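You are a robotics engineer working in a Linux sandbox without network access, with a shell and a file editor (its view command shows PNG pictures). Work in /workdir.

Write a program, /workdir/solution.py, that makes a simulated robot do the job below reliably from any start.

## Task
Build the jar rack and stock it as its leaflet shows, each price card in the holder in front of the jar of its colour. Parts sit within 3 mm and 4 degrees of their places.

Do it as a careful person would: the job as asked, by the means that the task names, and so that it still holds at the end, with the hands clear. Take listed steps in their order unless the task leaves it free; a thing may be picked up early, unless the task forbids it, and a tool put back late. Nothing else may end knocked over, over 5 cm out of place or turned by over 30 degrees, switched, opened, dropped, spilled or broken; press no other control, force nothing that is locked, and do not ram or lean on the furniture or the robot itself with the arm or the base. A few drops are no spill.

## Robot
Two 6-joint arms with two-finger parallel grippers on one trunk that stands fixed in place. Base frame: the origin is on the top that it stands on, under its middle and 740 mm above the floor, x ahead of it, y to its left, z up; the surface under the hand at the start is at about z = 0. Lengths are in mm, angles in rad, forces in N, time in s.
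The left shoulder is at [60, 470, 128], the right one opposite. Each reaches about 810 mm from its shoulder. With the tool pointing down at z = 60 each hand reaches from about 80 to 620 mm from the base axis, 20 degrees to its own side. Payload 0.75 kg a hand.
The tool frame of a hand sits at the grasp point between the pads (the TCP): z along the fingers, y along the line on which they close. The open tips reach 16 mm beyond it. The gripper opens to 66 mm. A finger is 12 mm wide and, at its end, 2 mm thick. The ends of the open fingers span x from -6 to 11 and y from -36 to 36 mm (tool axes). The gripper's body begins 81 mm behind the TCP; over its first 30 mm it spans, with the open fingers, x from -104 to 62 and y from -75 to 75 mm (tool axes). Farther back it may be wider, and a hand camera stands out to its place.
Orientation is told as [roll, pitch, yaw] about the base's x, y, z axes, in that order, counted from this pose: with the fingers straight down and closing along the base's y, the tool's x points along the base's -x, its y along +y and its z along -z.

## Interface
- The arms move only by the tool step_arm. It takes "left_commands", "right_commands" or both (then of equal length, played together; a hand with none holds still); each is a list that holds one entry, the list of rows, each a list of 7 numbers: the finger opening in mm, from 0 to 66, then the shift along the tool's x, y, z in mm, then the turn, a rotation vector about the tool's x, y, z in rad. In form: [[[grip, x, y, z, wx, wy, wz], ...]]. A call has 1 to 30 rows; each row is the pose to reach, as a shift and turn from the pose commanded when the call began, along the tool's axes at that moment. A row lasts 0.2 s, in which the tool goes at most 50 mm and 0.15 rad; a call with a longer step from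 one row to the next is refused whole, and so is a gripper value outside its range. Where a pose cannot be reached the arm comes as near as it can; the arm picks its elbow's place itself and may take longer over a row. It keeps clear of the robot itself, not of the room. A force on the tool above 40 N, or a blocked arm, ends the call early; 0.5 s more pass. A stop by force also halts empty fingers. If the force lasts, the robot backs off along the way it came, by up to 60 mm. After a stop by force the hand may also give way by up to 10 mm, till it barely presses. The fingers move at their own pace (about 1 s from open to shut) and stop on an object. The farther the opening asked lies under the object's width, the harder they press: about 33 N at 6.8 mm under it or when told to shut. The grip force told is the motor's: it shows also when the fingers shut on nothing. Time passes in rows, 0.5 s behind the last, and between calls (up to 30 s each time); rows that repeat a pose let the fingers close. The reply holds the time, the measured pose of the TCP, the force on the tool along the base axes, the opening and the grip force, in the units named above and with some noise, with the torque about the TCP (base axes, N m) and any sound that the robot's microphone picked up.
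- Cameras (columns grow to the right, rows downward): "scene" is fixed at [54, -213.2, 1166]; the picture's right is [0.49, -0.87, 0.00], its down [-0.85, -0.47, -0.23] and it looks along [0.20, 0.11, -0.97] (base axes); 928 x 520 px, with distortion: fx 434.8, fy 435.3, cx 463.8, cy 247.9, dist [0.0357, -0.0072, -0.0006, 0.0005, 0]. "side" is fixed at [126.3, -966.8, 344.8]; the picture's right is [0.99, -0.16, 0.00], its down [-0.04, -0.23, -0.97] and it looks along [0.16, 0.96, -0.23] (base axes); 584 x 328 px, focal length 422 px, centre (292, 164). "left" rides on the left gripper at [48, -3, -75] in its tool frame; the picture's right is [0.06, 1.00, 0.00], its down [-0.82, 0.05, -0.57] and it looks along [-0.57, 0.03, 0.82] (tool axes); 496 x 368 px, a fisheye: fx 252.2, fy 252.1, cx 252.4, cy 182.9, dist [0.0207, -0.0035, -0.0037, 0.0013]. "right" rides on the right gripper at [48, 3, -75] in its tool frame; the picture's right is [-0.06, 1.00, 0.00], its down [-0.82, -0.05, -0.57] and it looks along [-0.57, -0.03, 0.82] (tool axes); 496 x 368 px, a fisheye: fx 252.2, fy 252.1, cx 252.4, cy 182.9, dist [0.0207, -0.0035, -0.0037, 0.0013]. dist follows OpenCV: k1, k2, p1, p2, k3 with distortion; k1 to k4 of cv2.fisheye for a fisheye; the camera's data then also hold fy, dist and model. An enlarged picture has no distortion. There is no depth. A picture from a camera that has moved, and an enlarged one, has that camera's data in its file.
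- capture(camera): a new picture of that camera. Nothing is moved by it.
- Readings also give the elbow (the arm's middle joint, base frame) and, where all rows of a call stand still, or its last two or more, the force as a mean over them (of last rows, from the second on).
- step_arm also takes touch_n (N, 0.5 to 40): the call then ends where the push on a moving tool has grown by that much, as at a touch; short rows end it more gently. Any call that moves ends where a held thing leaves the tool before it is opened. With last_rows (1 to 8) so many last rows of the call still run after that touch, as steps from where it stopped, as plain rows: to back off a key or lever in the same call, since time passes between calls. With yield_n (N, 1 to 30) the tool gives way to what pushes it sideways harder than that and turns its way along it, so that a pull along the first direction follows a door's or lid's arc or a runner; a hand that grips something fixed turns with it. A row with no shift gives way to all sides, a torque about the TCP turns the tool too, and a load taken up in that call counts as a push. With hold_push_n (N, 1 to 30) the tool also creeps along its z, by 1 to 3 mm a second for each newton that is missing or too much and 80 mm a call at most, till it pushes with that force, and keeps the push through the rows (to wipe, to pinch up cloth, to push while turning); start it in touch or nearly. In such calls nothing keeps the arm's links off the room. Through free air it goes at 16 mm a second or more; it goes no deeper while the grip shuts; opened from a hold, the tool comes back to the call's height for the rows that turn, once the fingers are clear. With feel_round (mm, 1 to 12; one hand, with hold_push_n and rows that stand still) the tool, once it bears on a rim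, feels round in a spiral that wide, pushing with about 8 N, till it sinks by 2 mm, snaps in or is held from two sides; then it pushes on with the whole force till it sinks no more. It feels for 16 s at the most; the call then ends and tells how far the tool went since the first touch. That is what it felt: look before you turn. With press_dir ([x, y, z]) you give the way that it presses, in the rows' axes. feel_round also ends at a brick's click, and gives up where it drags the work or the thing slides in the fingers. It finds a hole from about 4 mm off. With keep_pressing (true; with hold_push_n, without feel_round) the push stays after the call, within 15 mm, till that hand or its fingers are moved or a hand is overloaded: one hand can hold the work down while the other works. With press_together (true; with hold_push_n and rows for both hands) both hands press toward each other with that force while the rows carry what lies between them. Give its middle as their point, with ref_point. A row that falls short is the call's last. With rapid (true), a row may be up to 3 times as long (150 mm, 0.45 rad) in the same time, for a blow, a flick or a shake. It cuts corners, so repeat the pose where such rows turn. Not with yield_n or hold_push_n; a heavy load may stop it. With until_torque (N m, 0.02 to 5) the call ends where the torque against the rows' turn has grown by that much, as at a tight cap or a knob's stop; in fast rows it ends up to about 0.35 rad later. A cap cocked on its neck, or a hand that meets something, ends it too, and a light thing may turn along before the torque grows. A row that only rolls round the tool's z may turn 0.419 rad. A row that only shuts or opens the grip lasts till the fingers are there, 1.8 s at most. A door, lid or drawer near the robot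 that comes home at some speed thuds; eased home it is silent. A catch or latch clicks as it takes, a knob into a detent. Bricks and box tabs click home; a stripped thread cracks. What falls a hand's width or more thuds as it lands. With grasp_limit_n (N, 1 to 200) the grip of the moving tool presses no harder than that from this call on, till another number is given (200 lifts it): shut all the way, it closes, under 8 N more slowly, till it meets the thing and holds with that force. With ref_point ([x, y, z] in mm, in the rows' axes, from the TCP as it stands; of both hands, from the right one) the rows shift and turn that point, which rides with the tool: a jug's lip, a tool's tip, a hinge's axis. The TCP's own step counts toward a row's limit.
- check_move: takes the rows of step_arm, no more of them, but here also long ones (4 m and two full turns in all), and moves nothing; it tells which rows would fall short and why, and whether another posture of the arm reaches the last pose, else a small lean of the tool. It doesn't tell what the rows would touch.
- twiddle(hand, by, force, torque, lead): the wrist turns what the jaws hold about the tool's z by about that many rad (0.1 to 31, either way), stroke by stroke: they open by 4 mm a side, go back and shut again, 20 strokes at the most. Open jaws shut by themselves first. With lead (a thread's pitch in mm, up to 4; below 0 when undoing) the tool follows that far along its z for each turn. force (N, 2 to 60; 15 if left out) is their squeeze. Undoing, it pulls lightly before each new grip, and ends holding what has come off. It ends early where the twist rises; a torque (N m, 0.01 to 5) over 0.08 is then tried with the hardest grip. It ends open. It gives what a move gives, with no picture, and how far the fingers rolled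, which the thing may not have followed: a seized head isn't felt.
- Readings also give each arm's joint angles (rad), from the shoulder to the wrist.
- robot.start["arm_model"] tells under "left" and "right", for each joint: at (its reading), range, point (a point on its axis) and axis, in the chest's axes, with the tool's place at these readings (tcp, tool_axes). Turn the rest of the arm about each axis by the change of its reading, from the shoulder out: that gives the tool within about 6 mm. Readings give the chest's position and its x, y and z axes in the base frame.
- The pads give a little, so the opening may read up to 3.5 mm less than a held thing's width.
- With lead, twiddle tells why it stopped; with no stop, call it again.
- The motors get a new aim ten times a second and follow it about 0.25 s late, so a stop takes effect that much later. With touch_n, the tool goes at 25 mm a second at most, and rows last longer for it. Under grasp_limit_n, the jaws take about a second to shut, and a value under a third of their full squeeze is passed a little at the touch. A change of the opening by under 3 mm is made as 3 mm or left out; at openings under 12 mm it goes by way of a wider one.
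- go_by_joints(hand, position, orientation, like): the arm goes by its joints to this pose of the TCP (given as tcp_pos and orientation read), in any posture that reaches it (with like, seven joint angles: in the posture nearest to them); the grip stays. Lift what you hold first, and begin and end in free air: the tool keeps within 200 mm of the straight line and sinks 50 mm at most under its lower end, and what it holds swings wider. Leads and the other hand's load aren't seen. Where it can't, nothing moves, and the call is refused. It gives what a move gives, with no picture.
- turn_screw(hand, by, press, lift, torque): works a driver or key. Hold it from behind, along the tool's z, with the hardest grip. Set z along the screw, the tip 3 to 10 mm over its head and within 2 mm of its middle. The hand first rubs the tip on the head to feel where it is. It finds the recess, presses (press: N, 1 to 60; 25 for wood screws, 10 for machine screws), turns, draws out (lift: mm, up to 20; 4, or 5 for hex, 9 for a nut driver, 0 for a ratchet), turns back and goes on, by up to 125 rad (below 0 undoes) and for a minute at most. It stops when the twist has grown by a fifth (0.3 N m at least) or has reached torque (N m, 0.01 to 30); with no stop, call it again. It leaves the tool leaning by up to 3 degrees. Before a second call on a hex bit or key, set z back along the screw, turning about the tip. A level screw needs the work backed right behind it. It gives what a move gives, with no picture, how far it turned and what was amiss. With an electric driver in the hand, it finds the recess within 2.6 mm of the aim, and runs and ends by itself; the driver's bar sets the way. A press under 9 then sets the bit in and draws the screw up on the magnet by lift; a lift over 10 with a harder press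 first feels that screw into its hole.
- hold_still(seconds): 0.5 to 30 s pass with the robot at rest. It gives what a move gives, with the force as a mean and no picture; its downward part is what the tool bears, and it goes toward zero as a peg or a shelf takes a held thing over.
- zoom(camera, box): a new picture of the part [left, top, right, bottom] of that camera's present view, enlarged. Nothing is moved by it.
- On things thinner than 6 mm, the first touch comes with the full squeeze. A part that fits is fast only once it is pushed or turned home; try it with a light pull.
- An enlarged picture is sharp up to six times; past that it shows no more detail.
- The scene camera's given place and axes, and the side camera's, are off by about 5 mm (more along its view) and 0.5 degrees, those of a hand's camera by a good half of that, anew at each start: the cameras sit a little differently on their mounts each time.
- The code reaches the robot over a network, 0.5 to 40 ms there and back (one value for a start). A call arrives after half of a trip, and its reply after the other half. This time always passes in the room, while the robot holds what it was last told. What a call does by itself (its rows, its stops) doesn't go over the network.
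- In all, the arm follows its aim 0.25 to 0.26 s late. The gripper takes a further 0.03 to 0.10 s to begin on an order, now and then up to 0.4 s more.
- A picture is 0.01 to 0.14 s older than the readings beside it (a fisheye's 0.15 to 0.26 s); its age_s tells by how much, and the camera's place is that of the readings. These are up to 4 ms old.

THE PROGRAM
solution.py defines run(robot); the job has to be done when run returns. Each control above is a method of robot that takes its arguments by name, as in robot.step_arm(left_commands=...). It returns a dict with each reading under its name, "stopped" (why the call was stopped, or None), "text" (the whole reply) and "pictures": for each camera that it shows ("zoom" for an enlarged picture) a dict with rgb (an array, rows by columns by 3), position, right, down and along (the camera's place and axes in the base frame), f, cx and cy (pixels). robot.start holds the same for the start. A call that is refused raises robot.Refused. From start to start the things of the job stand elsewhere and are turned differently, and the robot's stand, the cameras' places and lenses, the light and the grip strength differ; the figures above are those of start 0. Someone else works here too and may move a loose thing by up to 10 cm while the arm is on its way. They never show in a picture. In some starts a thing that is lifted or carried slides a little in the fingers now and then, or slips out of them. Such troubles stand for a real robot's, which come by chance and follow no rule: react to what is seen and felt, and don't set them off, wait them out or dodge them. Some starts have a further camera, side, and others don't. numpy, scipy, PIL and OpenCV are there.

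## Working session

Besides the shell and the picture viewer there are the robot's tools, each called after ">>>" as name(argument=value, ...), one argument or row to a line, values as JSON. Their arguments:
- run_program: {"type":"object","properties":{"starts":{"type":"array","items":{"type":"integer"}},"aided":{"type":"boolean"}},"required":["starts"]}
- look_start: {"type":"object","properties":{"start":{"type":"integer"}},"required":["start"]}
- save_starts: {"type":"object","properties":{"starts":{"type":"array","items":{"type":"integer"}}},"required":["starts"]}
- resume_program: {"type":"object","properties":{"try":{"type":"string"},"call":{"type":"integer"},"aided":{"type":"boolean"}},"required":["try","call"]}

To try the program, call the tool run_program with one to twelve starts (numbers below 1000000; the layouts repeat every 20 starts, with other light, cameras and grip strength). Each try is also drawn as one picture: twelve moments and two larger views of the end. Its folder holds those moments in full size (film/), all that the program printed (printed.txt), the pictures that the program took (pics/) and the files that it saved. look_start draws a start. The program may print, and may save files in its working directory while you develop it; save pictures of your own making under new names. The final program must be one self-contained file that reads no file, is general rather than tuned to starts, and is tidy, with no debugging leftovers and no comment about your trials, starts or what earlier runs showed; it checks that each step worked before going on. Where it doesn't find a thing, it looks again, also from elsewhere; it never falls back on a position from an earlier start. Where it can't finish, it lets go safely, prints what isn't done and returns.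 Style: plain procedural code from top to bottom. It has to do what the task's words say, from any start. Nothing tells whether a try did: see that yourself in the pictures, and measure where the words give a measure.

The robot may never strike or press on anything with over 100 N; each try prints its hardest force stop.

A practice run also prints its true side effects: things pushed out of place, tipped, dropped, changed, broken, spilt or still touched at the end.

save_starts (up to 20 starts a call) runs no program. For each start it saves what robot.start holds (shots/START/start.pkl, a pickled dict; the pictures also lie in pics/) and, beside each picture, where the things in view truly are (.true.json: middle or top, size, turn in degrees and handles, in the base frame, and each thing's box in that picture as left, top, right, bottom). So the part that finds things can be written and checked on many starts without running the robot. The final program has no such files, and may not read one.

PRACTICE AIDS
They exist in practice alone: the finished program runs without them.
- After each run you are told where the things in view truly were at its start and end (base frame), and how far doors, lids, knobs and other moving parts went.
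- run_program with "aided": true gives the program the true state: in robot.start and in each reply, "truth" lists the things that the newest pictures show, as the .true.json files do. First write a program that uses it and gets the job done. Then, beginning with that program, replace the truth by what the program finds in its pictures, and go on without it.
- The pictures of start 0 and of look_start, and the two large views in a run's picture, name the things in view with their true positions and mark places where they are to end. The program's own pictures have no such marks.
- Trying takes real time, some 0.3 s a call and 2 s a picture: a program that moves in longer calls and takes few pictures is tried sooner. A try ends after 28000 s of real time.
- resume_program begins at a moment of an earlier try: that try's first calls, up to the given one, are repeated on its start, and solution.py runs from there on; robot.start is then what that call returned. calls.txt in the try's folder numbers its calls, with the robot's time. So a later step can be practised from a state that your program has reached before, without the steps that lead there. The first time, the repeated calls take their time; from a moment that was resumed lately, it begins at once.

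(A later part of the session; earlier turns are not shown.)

```bash
cd /workdir; cat src/a_core.py
```

```text
"""Builds the sweet jar rack and stocks it, in the order of its leaflet.

One Kalman filter holds the places of the parts, of the cameras and the arms' errors. It is fed
by fitting the parts' edges to pictures. Moves are planned against the same model of the table.
Lengths are in mm, angles in rad. A part's origin is the middle of its foot; its front is -y.
"""
import itertools

import cv2
import numpy as np
from scipy.spatial.distance import cdist
from scipy.spatial.transform import Rotation

SIDE = {'left': -1, 'right': 1}
OTHER = {'left': 'right', 'right': 'left'}
UP = np.array([0., 0., 1.])
DEG = np.pi / 180
RANDOM = np.random.default_rng(0)


class Setback(Exception):
    """A step did not work; the parts are looked for again and the step is tried anew."""


# ---------------------------------------------------------------- geometry

def turn(vector):
    return cv2.Rodrigues(np.array(vector, float))[0]


def turn_of(R):
    return Rotation.from_matrix(R[..., :3, :3]).as_rotvec()


def pose(p=(0, 0, 0), R=np.eye(3)):
    T = np.eye(4)
    T[:3, :3], T[:3, 3] = R, p
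    return T


def flat(x, y, z=0, yaw=0):
    return pose((x, y, z), turn(UP * yaw))


def shifted(T, shift):
    T = T.copy()
    T[..., :3, 3] += shift
    return T


def nudge(d, pivot=np.zeros(3)):
    """The pose change of a turn d[:3] about the pivot and a shift d[3:]."""
    R = turn(d[:3])
    return pose(pivot - R @ pivot + d[3:], R)


def apply(T, points):
    return points @ np.swapaxes(T[..., :3, :3], -1, -2) + T[..., None, :3, 3]


def twist(R, p):
    """Maps a small turn and shift at p, along the axes R, to a turn and shift at the origin."""
    return np.block([[R, np.zeros((3, 3))], [np.cross(p, R.T).T, R]])


def spin(axis, angles, offset=(0, 0, 0)):
    T = np.tile(pose(offset), (len(angles), 1, 1))
    i, j = (axis + 1) % 3, (axis + 2) % 3
    T[:, i, i] = T[:, j, j] = np.cos(angles)
    T[:, j, i], T[:, i, j] = np.sin(angles), -np.sin(angles)
    return T


inv, norm = np.linalg.inv, np.linalg.norm


# ---------------------------------------------------------------- the parts

COLOURS = {'orange': (225, 105, 25), 'teal': (56, 98, 103), 'wood': (186, 160, 124),
           'red': (205, 45, 50), 'yellow': (240, 205, 40), 'green': (45, 165, 80),
           'blue': (45, 105, 215), 'purple': (115, 60, 180), 'pink': (240, 140, 195)}
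GREYS = {'white': 3, 'table': 2, 'dark': 1, 'glass': 0}
MATERIALS = list(COLOURS) + list(GREYS)
ROWS = {'shelf 2': ('purple', 'pink', 'blue'), 'shelf 1': ('red', 'yellow', 'green')}
SWEETS = ROWS['shelf 2'] + ROWS['shelf 1']
SOCKET_X, BASE_TOP, SHELF_TOP, PITCH, RING_Y, HOLDER_Y = 122.1, 14.1, 7.2, 72, 5.1, -24.6
STEPS = {'shelf 1': (-43.6, 33.8), 'shelf 2': (20.4, 87.8)}


def prism(outline, axis, low, high, material):
    """A convex piece: its planes, and its edges with the normals of the faces that meet there."""
    A, B = (np.insert(np.array(outline, float), axis, level, 1) for level in sorted((low, high)))
    A1, B1, n, along = np.roll(A, -1, 0), np.roll(B, -1, 0), len(A), np.eye(3)[axis]
    sides = np.cross(A1 - A, along)
    sides *= (np.sign((sides * (A - A.mean(0))).sum(1)) / norm(sides, axis=1))[:, None]
    normals = np.vstack([sides, -along, along])
    return dict(normal=normals, offset=(normals * np.vstack([A, A[0], B[0]])).sum(1),
                start=np.vstack([A, B, A]), end=np.vstack([A1, B1, B]), face1=np.vstack([sides] * 3),
                face2=np.vstack([[-along] * n, [along] * n, np.roll(sides, 1, 0)]),
                low=A.min(0)[None], high=B.max(0)[None], material=[MATERIALS.index(material)])


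def box(x0, x1, y0, y1, z0, z1, material):
    return prism([(x0, y0), (x1, y0), (x1, y1), (x0, y1)], 2, z0, z1, material)


def disc(x, y, radius, z0, z1, material):
    a = np.arange(24) * np.pi / 12
    return prism(np.c_[x + radius * np.cos(a), y + radius * np.sin(a)], 2, z0, z1, material)


def socket(x, y, half_x, half_y, wall, funnel, z0, z1, material):
    return [prism([(c + s * h, z0), (c + s * (h + wall), z0), (c + s * (h + wall), z1),
                   (c + s * (h + funnel), z1), (c + s * h, z1 - 1.5 * funnel)],
                  axis, c2 - h2 - wall, c2 + h2 + wall, material)
            for s in (-1, 1) for axis, c, h, c2, h2 in ((1, x, half_x, y, half_y), (0, y, half_y, x, half_x))]


def tab(y0, y1, z0, z1, bevel):
    outline = [(y0, z0), (y1, z0), (y1, z1 - bevel), (y1 - bevel, z1), (y0 + bevel, z1), (y0, z1 - bevel)]
    return prism(outline, 0, -4, 4, 'orange')


def shape(pieces):
    """Joins convex pieces, and sets sample points along their edges every 1.5 mm."""
    S = {key: np.concatenate([p[key] for p in pieces]) for key in pieces[0]}
    planes = np.array([len(p['offset']) for p in pieces])
    length = norm(S['end'] - S['start'], axis=1)
    counts = np.maximum(1, (length / 1.5).astype(int))
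    edge = np.repeat(np.arange(len(counts)), counts)
    part = np.concatenate([(np.arange(c) + 0.5) / c for c in counts])
    span = (S['end'] - S['start'])[edge]
    S.update(first=np.cumsum(planes) - planes, piece=np.repeat(np.arange(len(pieces)), planes),
             point=S['start'][edge] + span * part[:, None], tangent=span / length[edge, None],
             face1=S['face1'][edge], face2=S['face2'][edge], inset=np.minimum(part, 1 - part) * length[edge],
             paint=np.repeat(S['material'], 3 * (planes - 2))[edge], rank=np.arange(len(edge)) * 0.618034 % 1,
             edge=edge, bounds=np.array([S['low'].min(0), S['high'].max(0)]))
    hull, gaps = [], norm(S['point'], axis=1) + 100
    while gaps.max() > 13:
        hull.append(S['point'][gaps.argmax()])
        gaps = np.minimum(gaps, norm(S['point'] - hull[-1], axis=1))
    S['hull'] = np.array(hull)
    return S


def make_shapes():
    base = [box(-145, 145, -85.4, 85.4, 0, BASE_TOP, 'dark'), box(-110, 110, -82.6, -76, BASE_TOP, 17, 'orange')]
    panel = [box(-4, 4, -75, 75, 0, 33.8, 'orange'), box(-4, 4, -11.4, 75, 33.8, 87.8, 'orange'),
             box(-4, 4, 52.8, 75, 87.8, 164.8, 'orange'), tab(52.8, 61.2, 164.8, 187, 2.5), tab(66.5, 75, 164.8, 187, 2.5)]
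    panel += [tab(y - 12, y + 12, z, z + 14, 3) for y, z in STEPS.values()]
    shelf = [box(-117.2, 117.2, -29, 29, 0, SHELF_TOP, 'white')]
    sign = [box(-140, 140, -1.9, 1.9, 9.6, 55, 'teal'), box(-117.3, 117.3, -1.9, 1.9, 0, 9.6, 'teal')]
    panel_stand = [box(-59.8, 59.8, -82.7, 82.7, 0, 10, 'wood')]
    for s in (-1, 1):
        base += socket(s * SOCKET_X, 0, 4.1, 75.1, 4.3, 1.6, BASE_TOP, 30, 'dark')
        shelf += [box(s * 126.8, s * 140, -29, 29, 0, SHELF_TOP, 'white')]
        shelf += [box(s * 117.2, s * 126.8, t * 12.8, t * 29, 0, SHELF_TOP, 'white') for t in (-1, 1)]
        sign += [box(s * 126.7, s * 140, -1.9, 1.9, 0, 9.6, 'teal')]
        panel_stand += socket(s * 35, 0, 4.5, 75.5, 3.8, 1.5, 10, 26.2, 'wood')
    card_stand = [box(-102.7, 102.7, -33.7, 33.7, 0, 8, 'wood')]
    for s in (-1, 0, 1):
        shelf += [disc(s * PITCH, RING_Y, 24.1, SHELF_TOP, 13.5, 'white')]
        shelf += socket(s * PITCH, HOLDER_Y, 25.5, 1.2, 3.1, 0.9, SHELF_TOP, 17.5, 'white')
        card_stand += [box(s * 68 - 29, s * 68 + 29, y - 4.5, y + 4.5, 8, 17.6, 'wood') for y in (-21, 21)]
    pieces = {'base': base, 'panel': panel, 'shelf': shelf, 'sign': sign, 'panel stand': panel_stand,
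              'sign stand': [box(-70, 70, -21.9, 21.9, 0, 8, 'wood'), box(-60, 60, -13.3, 13.3, 8, 22.5, 'wood')],
              'card stand': card_stand}
    for colour in SWEETS:
        pieces[colour + ' jar'] = [disc(0, 0, 20.3, 47.4, 60, colour), disc(0, 0, 20, 0, 47.4, 'glass')]
        pieces[colour + ' card'] = [box(-24.9, 24.9, -0.8, 0.8, 0, 34, colour)]
    shapes = {name: shape(p) for name, p in pieces.items()}
    for name in ('panel', 'shelf'):
        shapes[name + ' 1'] = shapes[name + ' 2'] = shapes.pop(name)
    return shapes


SHAPES = make_shapes()


def kind(name):
    return name if 'stand' in name else next(k for k in ('base', 'panel', 'shelf', 'sign', 'card', 'jar') if k in name)


def make_seats():
    """The parts in the leaflet's order, each with what it rests on and its pose there."""
    seats = {'panel 2': ('base', flat(-SOCKET_X, 0, BASE_TOP)), 'panel 1': ('base', flat(SOCKET_X, 0, BASE_TOP))}
    seats.update({shelf: ('base', flat(0, y, BASE_TOP + z)) for shelf, (y, z) in STEPS.items()})
    seats['sign'] = ('base', flat(0, 63.85, BASE_TOP + 155.2))
    for (what, y), shelf, i in itertools.product(((' card', HOLDER_Y), (' jar', RING_Y)), ROWS, range(3)):
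        seats[ROWS[shelf][i] + what] = (shelf, flat((i - 1) * PITCH, y, SHELF_TOP))
    return seats


SEATS = make_seats()

# Per kind of part: its width in the fingers, the opening for taking it, the heights over its seat at
# which it can catch, where it is brought first (seen from the seat), how far it is lifted when taken,
# and the height over its seat to which the soft arm is aimed last.
WIDTH = {'panel': 8, 'shelf': 58, 'sign': 4, 'card': 1.6, 'jar': 40.6}
OPENING = {'panel': 26, 'shelf': 66, 'sign': 24, 'card': 17, 'jar': 58}
RIMS = {'panel': (16,), 'shelf': (14,), 'sign': (31.7, 9.6), 'card': (10.3,), 'jar': (6.3,)}
ENTRY = {'panel': (0, 0, 50), 'shelf': (0, -20, 50), 'sign': (0, 0, 62), 'card': (0, 0, 30), 'jar': (0, 0, 62)}
LIFT = {'panel': 55, 'shelf': 55, 'sign': 50, 'card': 55, 'jar': 80}
LAST_AIM = {'panel': -5, 'shelf': -5, 'sign': -5, 'card': 4.5, 'jar': -2}


# ---------------------------------------------------------------- the filter's state

ARM_ERRORS = {'foot': [0.015] * 3 + [3] * 3, 'joints': [0.015, 0.02, 0.025, 0.05, 0.05, 0.05],
              'tool': [0.004] * 3 + [0.6] * 3, 'play': [0.004] * 3 + [0.8] * 3, 'camera': [0.008] * 3 + [3] * 3}
BLOCKS = ['scene'] + [hand + ' ' + error for hand in SIDE for error in ARM_ERRORS] + list(SHAPES)
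AT = {name: slice(6 * i, 6 * i + 6) for i, name in enumerate(BLOCKS)}
STATE = np.zeros(6 * len(BLOCKS))
COVARIANCE = np.eye(len(STATE))
THINGS = {}  # name -> its parent (None, a hand or a thing), its pose there, and the pivot of its errors
ARMS = {}  # hand -> its readings, its last command and its camera's data


def reset(block, sigma):
    at = AT[block]
    STATE[at] = COVARIANCE[at] = COVARIANCE[:, at] = 0
    COVARIANCE[at, at] = np.diag(np.square(sigma))


def loosen(block, sigma):
    COVARIANCE[AT[block], AT[block]] += np.diag(np.square(sigma))


def relax(block, sigma, kept):
    """Lets an error fade to the kept share, and be replaced by a new one."""
    at = AT[block]
    STATE[at] *= kept
    COVARIANCE[at] *= kept
    COVARIANCE[:, at] *= kept
    loosen(block, np.array(sigma) * np.sqrt(1 - kept ** 2))


def put(name, parent, local, sigma):
    THINGS[name] = dict(parent=parent, local=local, sigma=sigma, pivot=np.zeros(3) if parent in SIDE else local[:3, 3])
    reset(name, sigma)


def held_by(hand):
    return next((name for name, thing in THINGS.items() if thing['parent'] == hand), None)


def locate(name):
    """The pose of a thing or a hand, and how it moves with the filter's state."""
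    J = np.zeros((6, len(STATE)))
    if name is None:
        return np.eye(4), J
    if name in SIDE:
        frames = links(name, ARMS[name]['q'])[0]
        T = frames[5]
        J[:, AT[name + ' foot']] = twist(np.eye(3), shoulder(name))
        J[:, AT[name + ' tool']] = J[:, AT[name + ' play']] = twist(T[:3, :3], T[:3, 3])
        for i, (F, axis) in enumerate(zip(frames, AXES)):
            J[:, AT[name + ' joints'].start + i] = twist(F[:3, :3], F[:3, 3])[:, axis] * (SIDE[name] if axis == 2 else 1)
        return T, J
    thing = THINGS[name]
    T, J = locate(thing['parent'])
    J[:, AT[name]] = twist(T[:3, :3], apply(T, thing['pivot'][None])[0])
    return T @ nudge(STATE[AT[name]], thing['pivot']) @ thing['local'], J


def where(name):
    if name in THINGS:
        thing = THINGS[name]
        return where(thing['parent']) @ nudge(STATE[AT[name]], thing['pivot']) @ thing['local']
    return locate(name)[0]


# ---------------------------------------------------------------- the arms

AXES = (2, 1, 1, 2, 1, 2)
UPPER_ARM, ELBOW_BEND, FOREARM, WRIST = 305.94, 0.1974, 300., 199.8
LOW = np.array([-2.2, -1.7, 0.4, -2.9, 0.25, -2.9])
HIGH = np.array([2.2, 1.19, 2.95, 2.9, 2.1, 2.9])
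HAND_DOWN = np.diag([-1., 1., -1.])


def shoulder(hand):
    return np.array([60., -470. * SIDE[hand], 128.])


def chain(hand, Q):
    """The six link frames for each row of joint angles, as the motors tell them."""
    elbow = UPPER_ARM * np.array([np.sin(ELBOW_BEND), 0, np.cos(ELBOW_BEND)])
    frames = [np.eye(4)]
    for q, axis, offset in zip(np.atleast_2d(Q).T, AXES, (shoulder(hand), 0, elbow, UP * FOREARM, 0, UP * WRIST)):
        frames.append(frames[-1] @ spin(axis, q * (SIDE[hand] if axis == 2 else 1), offset))
    return np.stack(frames[1:], 1)


def unchain(hand, poses):
    """The joint angles for poses of the hand, as the motors tell them."""
    T, s = np.reshape(poses, (-1, 4, 4)), SIDE[hand]
    w = T[:, :3, 3] - T[:, :3, 2] * WRIST - shoulder(hand)
    heading = np.arctan2(w[:, 1], w[:, 0])
    bend = np.arccos(np.clip(((w * w).sum(1) - UPPER_ARM ** 2 - FOREARM ** 2) / (2 * UPPER_ARM * FOREARM), -1, 1))
    lift = np.arctan2(norm(w[:, :2], axis=1), w[:, 2]) - np.arctan2(np.sin(bend), UPPER_ARM / FOREARM + np.cos(bend))
    M = np.swapaxes(spin(2, heading) @ spin(1, lift + bend), 1, 2) @ T
    return np.c_[s * heading, lift - ELBOW_BEND, bend + ELBOW_BEND, s * np.arctan2(M[:, 1, 2], M[:, 0, 2]),
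                 np.arccos(M[:, 2, 2].clip(-1, 1)), s * np.arctan2(M[:, 2, 1], -M[:, 2, 0])]


def arm_errors(hand):
    foot, joints, tool, play = (STATE[AT[hand + ' ' + error]] for error in ('foot', 'joints', 'tool', 'play'))
    return nudge(foot, shoulder(hand)), joints, nudge(tool + play)


def links(hand, Q):
    """The link frames as they truly lie."""
    foot, joints, tool = arm_errors(hand)
    frames = foot @ chain(hand, Q + joints)
    frames[:, 5] = frames[:, 5] @ tool
    return frames


def solve(hand, poses):
    """Joint readings that bring the hand truly to each pose, and whether they are within reach."""
    foot, joints, tool = arm_errors(hand)
    Q = unchain(hand, inv(foot) @ np.reshape(poses, (-1, 4, 4)) @ inv(tool))
    return Q - joints, ((Q - joints > LOW) & (Q - joints < HIGH)).all(1) & (Q[:, 2] > LOW[2])


def balls(xs, ys, zs, radius):
    return [(x, y, z, radius) for x in xs for y in ys for z in zs]


FINGER = np.array(balls((-3, 2, 7), [1.2], [14], 2) + balls((-4, 1, 6), [2], [7], 3) + balls((-5, 0, 6), [4], [-1], 4.5)
                  + balls((-7, 6), [7], [-11], 7) + balls((-9, 6), [10], [-22], 10) + balls((-11, 7), [13], [-35], 12)
                  + balls((-15, 0, 14), [14], (-50, -66), 13))
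PALM = np.array(balls((-18, 15), np.arange(-70, 71, 10), [-77], 5) + balls((-8, 6), np.arange(-60, 61, 20), [-88], 15)
                + balls((32, 47), (-6, 6), [-90], 16) + balls([-9], [0], [-120], 32)
                + balls((-52, -72, -92), [0], [-118], 26) + balls([0], [0], (-160, -200), 42))
UPPER_BALLS = np.array(balls([0], [0], (70, 140, 210), 48) + balls([15], [0], [290], 62))
FOREARM_BALLS = np.array(balls([0], [0], [0], 55) + balls([0], [0], np.arange(60, 271, 35), 36))


def hand_balls(gap):
    finger = FINGER + [0, gap / 2, 0, 0]
    return np.vstack([finger, finger * [1, -1, 1, 1], PALM])


def arm_balls(frames, gap, load=np.zeros((0, 3))):
    """Middles and radii of the balls that stand for an arm: upper arm, forearm, hand, load."""
    groups = ((1, UPPER_BALLS), (2, FOREARM_BALLS), (5, hand_balls(gap)), (5, np.c_[load, np.zeros(len(load))]))
    return (np.concatenate([apply(frames[:, link], b[:, :3]) for link, b in groups], 1),
            np.concatenate([b[:, 3] for _, b in groups]))


def present_balls(hand):
    middles, radii = arm_balls(links(hand, ARMS[hand]['q']), ARMS[hand]['gap'])
    return middles[0], radii
```

```bash
cd /workdir; cat src/b_see.py src/c_plan.py
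```

```text
# ---------------------------------------------------------------- cameras

CAMERAS = {}  # camera -> its lens, its given pose (on the hand, or in the room) and its white balance


def given_pose(picture):
    U, _, Vt = np.linalg.svd(np.c_[picture['right'], picture['down'], picture['along']])
    return pose(picture['position'], U @ Vt)


def lens(picture):
    size = np.array(np.shape(picture['rgb'])[1::-1])
    return dict({key: picture.get(key) for key in ('f', 'cx', 'cy', 'dist', 'model')},
                fy=picture.get('fy', picture['f']), size=size)


def locate_camera(camera):
    mount = CAMERAS[camera]['mount']
    T, J = locate(camera if camera in SIDE else None)
    block = camera + ' camera' if camera in SIDE else camera
    J[:, AT[block]] = twist(T[:3, :3], (T @ mount)[:3, 3])
    return T @ nudge(STATE[AT[block]], mount[:3, 3]) @ mount, J


def project(view, points):
    p = (points - view['T'][:3, 3]) @ view['T'][:3, :3]
    uv, k = p[..., :2] / np.maximum(p[..., 2:], 1e-3), view['dist']
    if view['model'] == 'fisheye':
        r = norm(p[..., :2], axis=-1, keepdims=True) + 1e-9
        t = np.minimum(np.arctan2(r, p[..., 2:]), 1.5)
        uv = p[..., :2] / r * t * np.polyval([*k[::-1], 1], t * t)
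    elif k is not None:
        r2, mixed = np.minimum((uv * uv).sum(-1, keepdims=True), 3), np.array([k[3], k[2]])
        uv = uv * (np.polyval([k[4], k[1], k[0], 1], r2) + 2 * (uv @ mixed)[..., None]) + r2 * mixed
    return uv * [view['f'], view['fy']] + [view['cx'] - 0.5, view['cy'] - 0.5]


def balance(camera, rgb):
    """Sets a camera's white balance so that the bulk of the picture comes out grey."""
    pixels = np.reshape(rgb, (-1, 3))[::7].astype(float)
    pixels = pixels[(pixels.mean(1) > np.median(pixels)) & (pixels.max(1) < 250)]
    tint = np.median(pixels / pixels.mean(1, keepdims=True), axis=0)
    CAMERAS[camera]['gain'] = np.float32([0.97, 1, 1.03] / tint)


def make_view(camera, picture):
    given = (ARMS[camera]['read'] if camera in SIDE else np.eye(4)) @ CAMERAS[camera]['mount']
    image = cv2.GaussianBlur(np.float32(picture['rgb']), (0, 0), 0.7) * CAMERAS[camera]['gain']
    view = dict(lens(picture), camera=camera, image=image, swing=inv(given) @ given_pose(picture))
    view['T'] = locate_camera(camera)[0] @ view['swing']
    return view


def snap(robot, camera, points=None, border=12):
    """A new picture: the whole view, or an enlargement round the points."""
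    if points is not None:
        view = dict(CAMERAS[camera], T=locate_camera(camera)[0])
        uv, size = project(view, points), view['size']
        low, high = (uv.min(0) - border).clip(0, size), (uv.max(0) + border).clip(0, size)
        aspect = size / size[0] if camera == 'scene' else np.ones(2)
        half = aspect * max(((high - low) / aspect).max(), size[0] / 6) / 2
        if (half < size / 2).all():
            middle = ((low + high) / 2).clip(half, size - half)
            reply = robot.zoom(camera=camera, box=np.r_[middle - half, middle + half].tolist())
            return make_view(camera, reply['pictures']['zoom'])
    return make_view(camera, robot.capture(camera=camera)['pictures'][camera])


# ---------------------------------------------------------------- edges

def chroma(rgb):
    r, g, b = rgb[..., 0], rgb[..., 1], rgb[..., 2]
    return (r - (g + b) / 2 + 0.866j * (g - b)) / (r + g + b + 15)


HUES = chroma(np.array(list(COLOURS.values()), float))
BRIGHTNESS = np.array([2] * len(COLOURS) + list(GREYS.values()))


def likeness(chromas, material):
    """How well colours match a coloured material, from 0 to 1."""
    ratio = chromas / HUES[material]
    strength = np.abs(ratio)
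    match = np.clip((strength - 0.4) / 0.3, 0, 1) * np.clip((0.5 - np.abs(np.angle(ratio))) / 0.25, 0, 1)
    return match * np.where(material == MATERIALS.index('wood'), np.clip((2.2 - strength) / 0.4, 0, 1), 1)


def cast(S, T, eye, rays):
    """Where rays first meet a shape (in lengths of the ray), and on which plane."""
    eye, rays = (eye - T[:3, 3]) @ T[:3, :3], rays @ T[:3, :3] + 1e-12
    depth, plane = np.full(len(rays), np.inf), np.zeros(len(rays), int)
    crossings = (S['bounds'][:, None] - eye) / rays
    k = np.flatnonzero(crossings.min(0).max(1).clip(0) <= crossings.max(0).min(1))
    if len(k):
        slope = np.float32(rays[k] @ S['normal'].T) + np.float32(1e-12)
        t = np.float32(S['offset'] - S['normal'] @ eye) / slope
        inward = np.where(slope < 0, t, -np.inf)
        enter = np.maximum.reduceat(inward, S['first'], 1)
        enter[(enter > np.minimum.reduceat(np.where(slope > 0, t, np.inf), S['first'], 1)) | (enter < 0)] = np.inf
        depth[k] = enter.min(1)
        plane[k] = np.where(S['piece'] == enter.argmin(1)[:, None], inward, -np.inf).argmax(1)
    return depth, plane


def hidden(eye, points, middles, radii):
    """Which of the points lie behind one of the balls."""
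    clear = norm(middles - eye, axis=1) > radii + 10
    middles, radii, reach = middles[clear] - eye, radii[clear], norm(points - eye, axis=1)[:, None]
    along = (points - eye) @ middles.T / reach
    return (((middles ** 2).sum(1) - along ** 2 < (radii + 2) ** 2) & (along > 0) & (along < reach + radii)).any(1)


def outline(view, names, spacing=6, arms=None):
    """Points on the edges of the named things that the view should show, with what lies on each side."""
    eye, poses, found = view['T'][:3, 3], {name: where(name) for name in THINGS}, []
    for body, name in enumerate(names):
        S, T = SHAPES[name], poses[name]
        sight = S['point'] - (eye - T[:3, 3]) @ T[:3, :3]
        front1, front2 = (sight * S['face1']).sum(1) < 0, (sight * S['face2']).sum(1) < 0
        crease = front1 & front2 & (np.abs((S['face1'] - S['face2']) @ T[2, :3]) > 0.5)
        k = np.flatnonzero(((front1 != front2) | crease) & (S['paint'] != MATERIALS.index('glass')))
        scale = view['f'] * norm(np.cross(sight[k], S['tangent'][k]), axis=1) / (sight[k] ** 2).sum(1)
        k = k[(S['rank'][k] < 1.5 * scale / spacing) & (S['inset'][k] * scale > 1.5)]
        found.append((np.full(len(k), body), apply(T, S['point'][k]), S['tangent'][k] @ T[:3, :3].T,
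                      S['paint'][k], S['edge'][k] + 1000 * body))
    body, X, tangent, paint, edge = map(np.concatenate, zip(*found))
    uv = project(view, X)
    k = (uv > 4).all(1) & (uv < view['size'] - 5).all(1) & ((X - eye) @ view['T'][:3, 2] > 15)
    for middles, radii in arms or map(present_balls, SIDE):
        k[k] = ~hidden(eye, X[k], middles, radii)
    body, X, tangent, paint, edge, uv = (a[k] for a in (body, X, tangent, paint, edge, uv))
    n, reach = len(X), norm(X - eye, axis=1)
    across = np.cross(X - eye, tangent)
    across *= (1.3 * reach / view['f'] / norm(across, axis=1))[:, None]
    rays = np.vstack([X - across, X + across]) - eye
    depth, facing, hit = np.full(2 * n, np.inf), np.ones(2 * n), np.full(2 * n, -1)
    sides = np.full(2 * n, MATERIALS.index('table'))
    for name, T in poses.items():
        S = SHAPES[name]
        t, plane = cast(S, T, eye, rays)
        k = t < depth
        depth[k], facing[k] = t[k], S['normal'][plane[k]] @ T[2, :3]
        sides[k], hit[k] = S['material'][S['piece'][plane[k]]], names.index(name) if name in names else -1
    beyond, slack = (depth.reshape(2, n) - 1) * reach, np.maximum(2, 5 * reach / view['f'])
    sides, hit, facing = sides.reshape(2, n), hit.reshape(2, n), facing.reshape(2, n) - 0.6 * (beyond > slack + 1)
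    own = (hit == body) & (np.abs(beyond) < 3 * slack) & (sides == paint)
    k = own.any(0) & (beyond.min(0) > -slack)
    k &= ((sides[0] != sides[1]) | (np.abs(facing[0] - facing[1]) > 0.5)) & (sides != MATERIALS.index('glass')).all(0)
    A = np.stack([project(view, X[k] + 0.05 * axis) - uv[k] for axis in np.eye(3)], -1) / 0.05
    normal = np.einsum('nij,nj->ni', A, tangent[k])[:, ::-1] * [1, -1]
    normal *= (np.sign(np.einsum('ni,nij,nj->n', normal, A, across[k])) / norm(normal, axis=1))[:, None]
    _, same, count = np.unique(edge[k], return_inverse=True, return_counts=True)
    return dict(body=body[k], point=X[k], uv=uv[k], normal=normal, slope=np.einsum('ni,nij->nj', normal, A),
                sides=sides[:, k], facing=facing[:, k], scale=view['f'] / reach[k], mates=count[same],
                outward=own[0, k] - 1. * own[1, k], telling=np.where(sides[0, k] == sides[1, k], 0.2, 1))


def edge_peaks(view, edges, reach):
    """The places and qualities of fitting edges in the picture, along each point's normal."""
    line = edges['uv'][:, None] + np.arange(-reach - 3, reach + 4)[:, None] * edges['normal'][:, None]
    along = edges['normal'][:, None, ::-1] * [1, -1]
    rgb = sum(cv2.remap(view['image'], np.float32(line + s * along), None, cv2.INTER_LINEAR,
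                        borderMode=cv2.BORDER_REPLICATE) for s in (-1.2, 0, 1.2)) / 3
    sides, chromas, step = edges['sides'][..., None], chroma(rgb), rgb[:, 4:-2] - rgb[:, 2:-4]
    first, second = (likeness(chromas, m % len(HUES)) * (m < len(HUES)) for m in sides)
    same, plain = sides[0] == sides[1], (sides >= len(HUES)).all(0)
    rise = np.where(same, np.diff(edges['facing'], axis=0).T, BRIGHTNESS[sides[1]] - BRIGHTNESS[sides[0]])
    size = np.where(same | plain, (step.mean(2) * np.sign(rise)).clip(0), norm(step, axis=2) / 1.73)
    before, after = np.s_[:, :-6], np.s_[:, 6:]
    grey = np.clip((0.2 - np.abs(chromas)) / 0.06, 0, 1)
    uniform = np.where(plain, grey, first)
    change = np.maximum((first[before] - first[after]) * np.where(sides[1] < len(HUES), 1, 0.3 + 0.7 * grey[after]),
                        (second[after] - second[before]) * np.where(sides[0] < len(HUES), 1, 0.3 + 0.7 * grey[before]))
    trust = np.where(same | plain, np.minimum(uniform[before], uniform[after]), np.clip(1.5 * change, 0, 1))
    strength = (size * trust / (rgb.mean((1, 2))[:, None] + 25))[:, 1:-1]
    left, centre, right = size[:, :-2], size[:, 1:-1], size[:, 2:]
    peak = (centre >= left) & (centre > right) & (strength > 0.025)
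    place = np.arange(1 - reach, reach) + 0.5 * (left - right) / np.minimum(left - 2 * centre + right, -1e-6)
    return place * peak, strength / (strength + 0.08) * peak


def edge_rows(edges, names, camera_J, L):
    """How far each edge point moves along its normal, in pixels, with the whitened state of the
    filter, and as each thing seems to swell a little by blur and glare."""
    rows, J = np.c_[np.cross(edges['point'], edges['slope']), edges['slope']], np.zeros((len(edges['body']), len(STATE)))
    for body in np.unique(edges['body']):
        J[edges['body'] == body] = rows[edges['body'] == body] @ (locate(names[body])[1] - camera_J)
    swell = edges['outward'] * np.hypot(0.4, 0.2 * edges['scale'])
    return np.c_[J @ L, swell[:, None] * (edges['body'][:, None] == np.arange(len(names)))]


def edge_weights(edges):
    return 1 / (0.6 + (0.12 + (0.22 * edges['scale']) ** 2) * edges['mates'] / 2)


def root(covariance):
    values, vectors = np.linalg.eigh(covariance)
    return vectors * np.sqrt(values.clip(1e-14))


def search(G, here, spread, quality, telling):
    """The state near here under which most edge points meet an edge, bred from random tries."""
    reach, k = (quality.shape[1] + 1) // 2, RANDOM.permutation(len(G))[:350]
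    spread, best = spread * (norm(G, axis=0) * spread > 0.7 * np.sqrt(len(G))), here[None]
    gaps = np.abs(np.arange(2 * reach - 1) - np.arange(-12, 13)[:, None]).clip(0, 2 * reach - 2)
    for scale in (1, 0.6, 0.4, 0.25, 0.15, 0.08, 0.04):
        fading = np.exp(-0.5 * (np.arange(-12, 13) / (1.5 + scale * reach / 16)) ** 2)
        smooth = (np.float32(quality[k] * telling[k, None])[:, gaps] * np.float32(fading[:, None])).max(1)
        a, b, c = best[RANDOM.integers(len(best), size=(3, 1200))]
        steps = RANDOM.normal(0, scale * spread, a.shape) * RANDOM.uniform(scale > 0.9, 1.2, (len(a), 1))
        tries = np.vstack([best, a + (b - c) * RANDOM.uniform(-1, 1, (len(a), 1)).clip(0) + steps])
        at = np.clip(np.rint((tries - here) @ G[k].T).astype(int) + reach - 1, 0, 2 * reach - 2)
        score = smooth[np.arange(len(k)), at].sum(1) / telling[k].sum() - 0.002 * (tries ** 2).sum(1)
        best = tries[np.argsort(-score)[:8 + int(60 * scale)]]
    return best[:4].mean(0)


def fit(view, names):
    """Moves the state so that the things' edges meet the picture. Gives the new covariance and,
    for each thing, the share of its edge points that were met and their number."""
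    start, L, white = STATE.copy(), root(COVARIANCE), np.zeros(len(STATE))
    for narrowing in 0.35 ** np.arange(5):
        T, camera_J = locate_camera(view['camera'])
        view['T'] = T @ view['swing']
        edges = outline(view, names)
        n = len(edges['body'])
        if n < 6:
            STATE[:] = start
            return COVARIANCE.copy(), {name: (0, 0) for name in names}
        G = edge_rows(edges, names, camera_J, L)
        sizes, V = np.linalg.eigh(G.T @ G / n)
        V = V[:, sizes > min(1e-4, sizes[-3])]
        G, V = G @ V, V[:len(STATE)]
        here = V.T @ white
        reach = int(np.clip(3 + 2.5 * narrowing * np.percentile(norm(G, axis=1), 85), 5, 80))
        place, quality = edge_peaks(view, edges, reach)
        z = search(G, here, narrowing, quality, edges['telling']) if reach > 8 else here
        for sigma in np.geomspace(max(2, reach / 8), 1, 8):
            odds = quality * np.exp(-0.5 * ((place - (G @ (z - here))[:, None]) / sigma) ** 2)
            total = odds.sum(1) + 1e-9
            offset = (odds * place).sum(1) / total
            scatter = (odds * (place - offset[:, None]) ** 2).sum(1) / total
            met = total / (total + 0.05) / (1 + scatter / (0.25 * sigma ** 2 + 0.2))
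            weighted = G.T * met * edge_weights(edges)
            information = weighted @ G + np.eye(len(z))
            z = np.linalg.solve(information, weighted @ (offset + G @ here))
        white = V @ z
        STATE[:] = start + L @ white
        if reach <= 8 and np.abs(G @ (z - here)).max() < 2.5:
            break
    view.update(edges=edges, met=met)  # dev
    telling = edges['telling'] * (edges['body'] == np.arange(len(names))[:, None])
    shares = dict(zip(names, zip(telling @ met / (telling.sum(1) + 1e-9), telling.sum(1))))
    return COVARIANCE - L @ V @ (np.eye(len(z)) - inv(information)) @ V.T @ L.T, shares


def absorb(view, names=None, least=0.4):
    """Feeds a picture to the filter, leaving out things that are not where they should be."""
    names, start, shares = list(names or THINGS), STATE.copy(), {}
    dump(names)  # dev
    while names:
        covariance, latest = fit(view, names)
        shares.update(latest)
        amiss = [name for name in names if latest[name][1] > 0 and latest[name][0] < least]
        if sum(latest[name][1] * latest[name][0] for name in amiss) < 3:
            COVARIANCE[:] = covariance
            break
        STATE[:] = start
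        names = [name for name in names if name not in amiss]
< truncated lines 272-298 >
...d, np.float32(uv), None, cv2.INTER_NEAREST) == 0
    if materials[0] in GREYS:
        light = np.log(rgb.mean(2) + 5)
        light = (light - np.median(light[known])) / (0.3 if materials[0] == 'white' else -0.45)
        match = light.clip(-0.5, 1) * (np.abs(chroma(rgb)) < 0.12)
    else:
        match = np.max([likeness(chroma(rgb), MATERIALS.index(m)) * (1 if m == materials[0] else 0.6) for m in materials], 0)
    match, found = np.float32(match * known), []
    inner, outer = (np.rint(np.array([width, length]) / 3).astype(int) + rim for rim in (0, 8))
    for yaw in np.arange(0, np.pi, 8 / max(length, width)) if length != width else [0]:
        c, s, middle = np.cos(yaw), np.sin(yaw), np.array(match.shape[::-1]) / 2
        M = np.array([[c, s], [-s, c]])
        M = np.c_[M, middle - M @ [270, 270]]
        turned = cv2.warpAffine(match, M, (540, 540), flags=cv2.INTER_LINEAR | cv2.WARP_INVERSE_MAP)
        inside, whole = (cv2.boxFilter(turned, -1, size.tolist(), normalize=False) for size in (inner, outer))
        score = inside / inner.prod() - 0.8 * (whole - inside) / (outer.prod() - inner.prod())
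        for _ in range(count):
            _, best, _, at = cv2.minMaxLoc(score)
            cv2.circle(score, at, int(max(length, width) / 8) + 4, -1, -1)
            found.append((best, *(GRID[0, 0, :2] + 3 * (M @ [*at, 1])[::-1]), yaw))
    kept = []
    for best, x, y, yaw in sorted(found, reverse=True):
        if best > 0.15 and all(np.hypot(x - k[1], y - k[2]) > 0.5 * max(width, 50) + 0.1 * length for k in kept):
            kept.append((best, x, y, yaw))
    return kept[:count]


# ---------------------------------------------------------------- keeping clear

def fixture(low, high, T=np.eye(4)):
    return dict(low=np.array([low]), high=np.array([high]), bounds=np.array([low, high])), T


# The camera's pole, the arms' feet, the wall, the leaflet, and the things of the next workplace.
ROOM = [fixture((-60, -35, 0), (35, 35, 1200)), fixture((-60, -45, 0), (48, 45, 60)),
        fixture((750, -1500, 0), (900, 1500, 1200)), fixture((530, 600, 0), (750, 1500, 340)),
        fixture((0, -800, 0), (300, -60, 340), pose((545, 0, 0), turn((0, 0.25, 0)))),
        fixture((200, 585, 0), (750, 1500, 130))]
ROOM += [fixture((-200, y - half, 0), (60 + half, y + half, top)) for y in (-470, 470) for half, top in ((85, 22), (48, 165))]


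def scenery(without=()):
    return ROOM + [(SHAPES[name], where(name)) for name in THINGS if name not in without]


def distance(middles, radii, bodies):
    """The least distance of each set of balls from the bodies, up to 40 mm."""
    least = np.full(len(middles), 40.)
    for S, T in bodies:
        local = (middles - T[:3, 3]) @ T[:3, :3]
        row, ball = np.nonzero(np.maximum(S['bounds'][0] - local, local - S['bounds'][1]).max(2) < radii + 40)
        if len(row):
            out = np.maximum(S['low'] - local[row, ball, None], local[row, ball, None] - S['high'])
            gaps = norm(out.clip(0), axis=2) + out.max(2).clip(None, 0)
            np.minimum.at(least, row, gaps.min(1) - radii[ball])
    return least


def apart(middles, radii, others, other_radii):
    gaps = cdist(middles.reshape(-1, 3), others) - other_radii
    return (gaps.min(1).reshape(len(middles), -1) - radii).min(1)


def clearance(hand, Q, gap, bodies, load=np.zeros((0, 3)), other=None, floor=0):
    """How far the arm and its load keep from the bodies, the table, itself and the other arm."""
    middles, radii = arm_balls(links(hand, Q), gap, load)
    upper, arm = len(UPPER_BALLS), len(UPPER_BALLS) + len(FOREARM_BALLS)
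    least = np.minimum(distance(middles[:, upper:], radii[upper:], bodies), (middles[..., 2] - radii).min(1) - floor)
    outer = np.r_[arm:len(radii)][radii[arm:] < 30]
    own = norm(middles[:, outer, None] - middles[:, None, :arm - 2], axis=3) - radii[outer, None] - radii[:arm - 2]
    least = np.minimum(least, own.min((1, 2)) + 5)
    if other is not None:
        near = other[1] > 6
        least = np.minimum(least, apart(middles, radii, other[0][near], other[1][near]) - 5)
    return least


def load_of(hand):
    name = held_by(hand)
    return apply(inv(where(hand)) @ where(name), SHAPES[name]['hull']) if name else np.zeros((0, 3))


def between(q0, q1, step):
    count = int(np.ceil(np.abs((q1 - q0) * [600, 550, 450, 260, 260, 150]).sum() / step)) + 1
    return np.linspace(q0, q1, count + 1)


EXITS = ((45, 0), (0, 45), (90, 0), (0, 100), (70, 70), (135, 0), (180, 0))


def find_path(hand, goal):
    """Joint angles from here to the goal, well clear of everything (two growing trees)."""
    start, gap, load = ARMS[hand]['q'], ARMS[hand]['gap'], load_of(hand)
    bodies, other = scenery([held_by(hand)]), present_balls(OTHER[hand])
    ends = np.array([start, goal])
    end_room = clearance(hand, ends, gap, bodies, load, other, 45) - 1.5
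    end_points = apply(links(hand, ends)[:, 5], np.vstack([np.eye(3) * 100, -UP * 200]))

    def free(q0, q1):
        Q = between(q0, q1, 22)
        points = apply(links(hand, Q)[:, 5], np.vstack([np.eye(3) * 100, -UP * 200]))
        away = norm(points[:, None] - end_points, axis=3).max(2)
        need = np.minimum(26, (end_room + 0.2 * away).min(1))
        return all((clearance(hand, Q[k], gap, bodies, load, other, 45) > need[k]).all()
                   for k in (np.s_[2::5], np.arange(len(Q)) % 5 != 2) if len(Q[k]))

    trees = [[(start, [start])], [(goal, [goal])]]
    path = [start, goal] if free(start, goal) else None
    for attempt in range(500):
        if path:
            break
        tree, far = trees[attempt % 2], trees[1 - attempt % 2]
        if attempt < 2 * len(EXITS):
            up, back = EXITS[attempt // 2]
            aim = solve(hand, shifted(links(hand, tree[0][0])[0, 5] @ pose((0, 0, -back)), UP * up))[0][0]
        else:
            aim = start + (goal - start) * RANDOM.random() + RANDOM.normal([0, -0.3, -0.1, 0, 0, 0], 0.45)
        aim = aim.clip(LOW + 0.2, HIGH - 0.1)
        q, way = min(tree, key=lambda node: norm(node[0] - aim))
        aim = q + (aim - q) * min(1, RANDOM.uniform(0.25, 1) / (norm(aim - q) + 1e-9))
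        if free(q, aim):
            tree.append((aim, way + [aim]))
            for q, rest in sorted(far, key=lambda node: norm(node[0] - aim))[:2]:
                if not path and free(aim, q):
                    path = (way + [aim] + rest[::-1])[::1 - 2 * (attempt % 2)]
    if not path:
        return None
    short = [0]
    while short[-1] < len(path) - 1:
        short.append(next(j for j in range(len(path) - 1, short[-1], -1)
                          if j == short[-1] + 1 or free(path[short[-1]], path[j])))
    return [path[i] for i in short]


# ---------------------------------------------------------------- choosing grips

def make_grips(name):
    """Poses of the hand on a part, with a cost for each that grows with its lean and its offset."""
    x, y = np.eye(3)[:2]
    spots = {'panel': [((0, 20, 70), x, 0), ((0, 5, 66), x, 0.2), ((0, 38, 72), x, 0.3), ((0, 62, 72), x, 0.8),
                       ((0, 64, 110), x, 1.2), ((0, 64, 150), x, 1.6)],
             'shelf': [((0, 0, 10), y, 0), ((-PITCH, 0, 10), y, 3), ((PITCH, 0, 10), y, 3)],
             'sign': [((s, 0, 38), y, abs(s) / 40) for s in (0, -25, 25, -50, 50)],
             'card': [((s, 0, z), y, abs(s) / 20 + cost) for s in (0, -13, 13) for z, cost in ((25, 0), (34, 0.7), (38, 2.3))],
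             'jar': [((0, 0, 49), turn(UP * a) @ x, 0) for a in np.arange(12) * 15 * DEG]}[kind(name)]
    leans = {'panel': 75, 'shelf': 45, 'sign': 60, 'card': 53, 'jar': 53}[kind(name)]
    grips, costs = [], []
    for (spot, closing, cost), lean, flip in itertools.product(spots, np.arange(-10, 11) * 7.5, (1, -1)):
        along = turn(closing * lean * DEG) @ -UP
        grip = pose(spot - 7 * along, np.c_[np.cross(closing * flip, along), closing * flip, along])
        if abs(lean) <= leans and distance(apply(grip, PALM[:, :3])[None], PALM[:, 3], [(SHAPES[name], np.eye(4))])[0] > 7:
            grips.append(grip)
            costs.append(cost + (lean / 35) ** 2)
    return np.array(grips), np.array(costs)


GRIPS = {kind(name): make_grips(name) for name in ('panel 1', 'shelf 1', 'sign', 'red card', 'red jar')}
BACK_OFF = pose((0, 0, -45))
RELAY_COST = 5
STANDS_ALONE = ('shelf', 'jar')


def way_cost(hand, name, ways, bodies, least=0.5):
    """The cost of ways (candidates by steps by hand poses): infinite where blocked or out of reach."""
    Q, ok = solve(hand, ways)
    Q, ok = Q.reshape(*ways.shape[:2], 6), ok.reshape(ways.shape[:2]).all(1)
    cost = np.full(len(ways), np.inf)
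    if ok.any():
        room = clearance(hand, Q[ok].reshape(-1, 6), OPENING[kind(name)], bodies, floor=-6)
        room = room.reshape(ok.sum(), -1).min(1)
        limit = np.minimum(Q[ok] - LOW, HIGH - Q[ok]).min((1, 2))
        cost[ok] = 4 * np.exp(-room / 4) + 3 * np.exp(-limit / 0.07) + 3 * np.exp((LOW[2] - Q[ok, :, 2].min(1)) / 0.2)
        cost[ok] += np.where((room > least) & (np.ptp(Q[ok], axis=1).max(1) < 1), 0, np.inf)
    return cost


def take_cost(hand, name, T, grips):
    """The cost of taking a part that stands at T with each of the grips."""
    at, lift = T @ grips, UP * LIFT[kind(name)]
    ways = np.stack([at @ BACK_OFF, at @ pose((0, 0, -20)), at, shifted(at, lift / 2), shifted(at, lift)], 1)
    return way_cost(hand, name, ways, scenery([name]))


def stations(name, seat):
    """A part's poses on its way into a seat: brought there, hovering, and where it is let go."""
    k = kind(name)
    return np.array([seat @ pose(shift) for shift in (ENTRY[k], UP * (RIMS[k][0] + 5), UP * max(0, LAST_AIM[k]))])


def turned_seats(name, seat):
    return [seat @ flat(0, 0, 0, a) for a in (np.arange(24) * 15 * DEG if kind(name) == 'jar' else [0])]


def seat_cost(hand, name, seat, grips, least=0.5):
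    """The cost of seating a part with each of the grips, and the best turn of the seat for each."""
    seats = np.array(turned_seats(name, seat))
    at = seats[None, :, None] @ stations(name, np.eye(4)) @ grips[:, None, None]
    ways = np.concatenate([at, at[:, :, 2:] @ BACK_OFF], 2).reshape(-1, 4, 4, 4)
    _, first, same = np.unique(ways[:, 2].round(1).reshape(-1, 16) + 0., axis=0, return_index=True, return_inverse=True)
    cost = way_cost(hand, name, ways[first], scenery([name]), least)[same].reshape(len(grips), -1)
    return cost.min(1), seats[cost.argmin(1)]


def grips_fit(name, first, second):
    """Whether two hands can hold a part at once, and each back off from it."""
    b = hand_balls(OPENING[kind(name)])
    return min(apart(apply(np.array([one, one @ pose((0, 0, -20)), one @ BACK_OFF]), b[:, :3]), b[:, 3],
                     apply(two, b[:, :3]), b[:, 3]).min() for one, two in ((first, second), (second, first))) > 6


def random_poses(count, low, high, tilt):
    T = spin(2, RANDOM.uniform(0, 2 * np.pi, count))
    return shifted(T @ spin(0, RANDOM.normal(0, tilt, count)) @ spin(1, RANDOM.normal(0, tilt, count)),
                   RANDOM.uniform(low, high, (count, 3)))


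def meeting(name, giver, given, taken):
    """A pose in the air where one hand can pass a part to the other, or None."""
    taker, gap, bodies = OTHER[giver], OPENING[kind(name)], scenery([name])
    T = random_poses(1500, (170, -130, 170), (460, 130, 340), 0.3) @ pose(-(given + taken)[:3, 3] / 2)
    angles, cost = {}, 3 * (1 - T[:, 2, 2])
    for hand, grip in ((giver, given), (taker, taken)):
        Q, ok = solve(hand, np.stack([T @ grip, T @ grip @ BACK_OFF], 1))
        angles[hand] = Q = Q.reshape(-1, 2, 6)
        cost += np.where(ok.reshape(-1, 2).all(1), np.exp(-np.minimum(Q - LOW, HIGH - Q) / 0.2).sum((1, 2)), np.inf)
    for i in np.argsort(cost)[:min(40, np.isfinite(cost).sum())]:
        load = apply(inv(given), SHAPES[name]['hull'])
        middles, radii = arm_balls(links(giver, angles[giver][i, 0]), gap)
        if (clearance(giver, angles[giver][i], gap, bodies, load, floor=45).min() > 25
                and clearance(taker, angles[taker][i], gap, bodies, floor=45).min() > 25
                and apart(*arm_balls(links(taker, angles[taker][i]), gap), middles[0], radii).min() > 5):
            return T[i]
    return None


def plan_pass(name, giver, givens, give_cost, seat):
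    """The cheapest pair of grips, and a meeting pose, for passing a part on to its seat."""
    grips, cost = GRIPS[kind(name)]
    total = give_cost[:, None] + cost + seat_cost(OTHER[giver], name, seat, grips)[0]
    tried = 0
    for flat_index in np.argsort(total, axis=None)[:min(2500, np.isfinite(total).sum())]:
        i, j = np.unravel_index(flat_index, total.shape)
        if tried < 12 and grips_fit(name, givens[i], grips[j]):
            tried += 1
            T = meeting(name, giver, givens[i], grips[j])
            if T is not None:
                return total[i, j], givens[i], grips[j], T
    return np.inf, None, None, None


def plan_rest(name, hand, grip, seat=None):
    """A free place on the table for a held part; with a seat, one that the other hand can serve it from."""
    grips, cost = GRIPS[kind(name)]
    bodies, hull = scenery([name]), SHAPES[name]['hull']
    spots = random_poses(1500, (110, -380, 0), (540, 380, 0), 0)
    spots = spots[solve(hand, spots @ pose(ENTRY[kind(name)]) @ grip)[1]]
    spots = spots[distance(apply(spots, hull), np.zeros(len(hull)), bodies) > 28][:150]
    at = spots[:, None] @ stations(name, np.eye(4)) @ grip
    total = way_cost(hand, name, np.concatenate([at, at[:, 2:] @ BACK_OFF], 1), bodies)
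    if seat is not None:
        cost = cost + seat_cost(OTHER[hand], name, seat, grips)[0]
        best = np.argsort(cost)[:40]
        order = np.argsort(total + norm(spots[:, :3, 3] - shoulder(OTHER[hand]), axis=1) / 100)
        total[order[25:]] = np.inf
        for i in order[:25]:
            total[i] += (cost[best] + take_cost(OTHER[hand], name, spots[i], grips[best])).min()
    return spots[total.argmin()] if np.isfinite(total).any() else None


def plan_take(name, T, seat):
    """The hand and grip to take a part with: straight to its seat if that is easy, else by a relay."""
    grips, cost = GRIPS[kind(name)]
    taking = {hand: cost + take_cost(hand, name, T, grips) for hand in SIDE}
    options = []
    for hand in SIDE:
        if np.isfinite(taking[hand]).any():
            total = taking[hand] + seat_cost(hand, name, seat, grips)[0]
            options.append((total.min(), hand, grips[total.argmin()]))
    if options and min(option[0] for option in options) > RELAY_COST:
        for _, hand, _ in list(options):
            if kind(name) in STANDS_ALONE:
                options.append((taking[hand].min() + RELAY_COST + 2, hand, grips[taking[hand].argmin()]))
            else:
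                total, grip, _, _ = plan_pass(name, hand, grips, taking[hand], seat)
                options.append((total + RELAY_COST, hand, grip))
    return min(options, key=lambda option: option[0], default=(np.inf, None, None))
```

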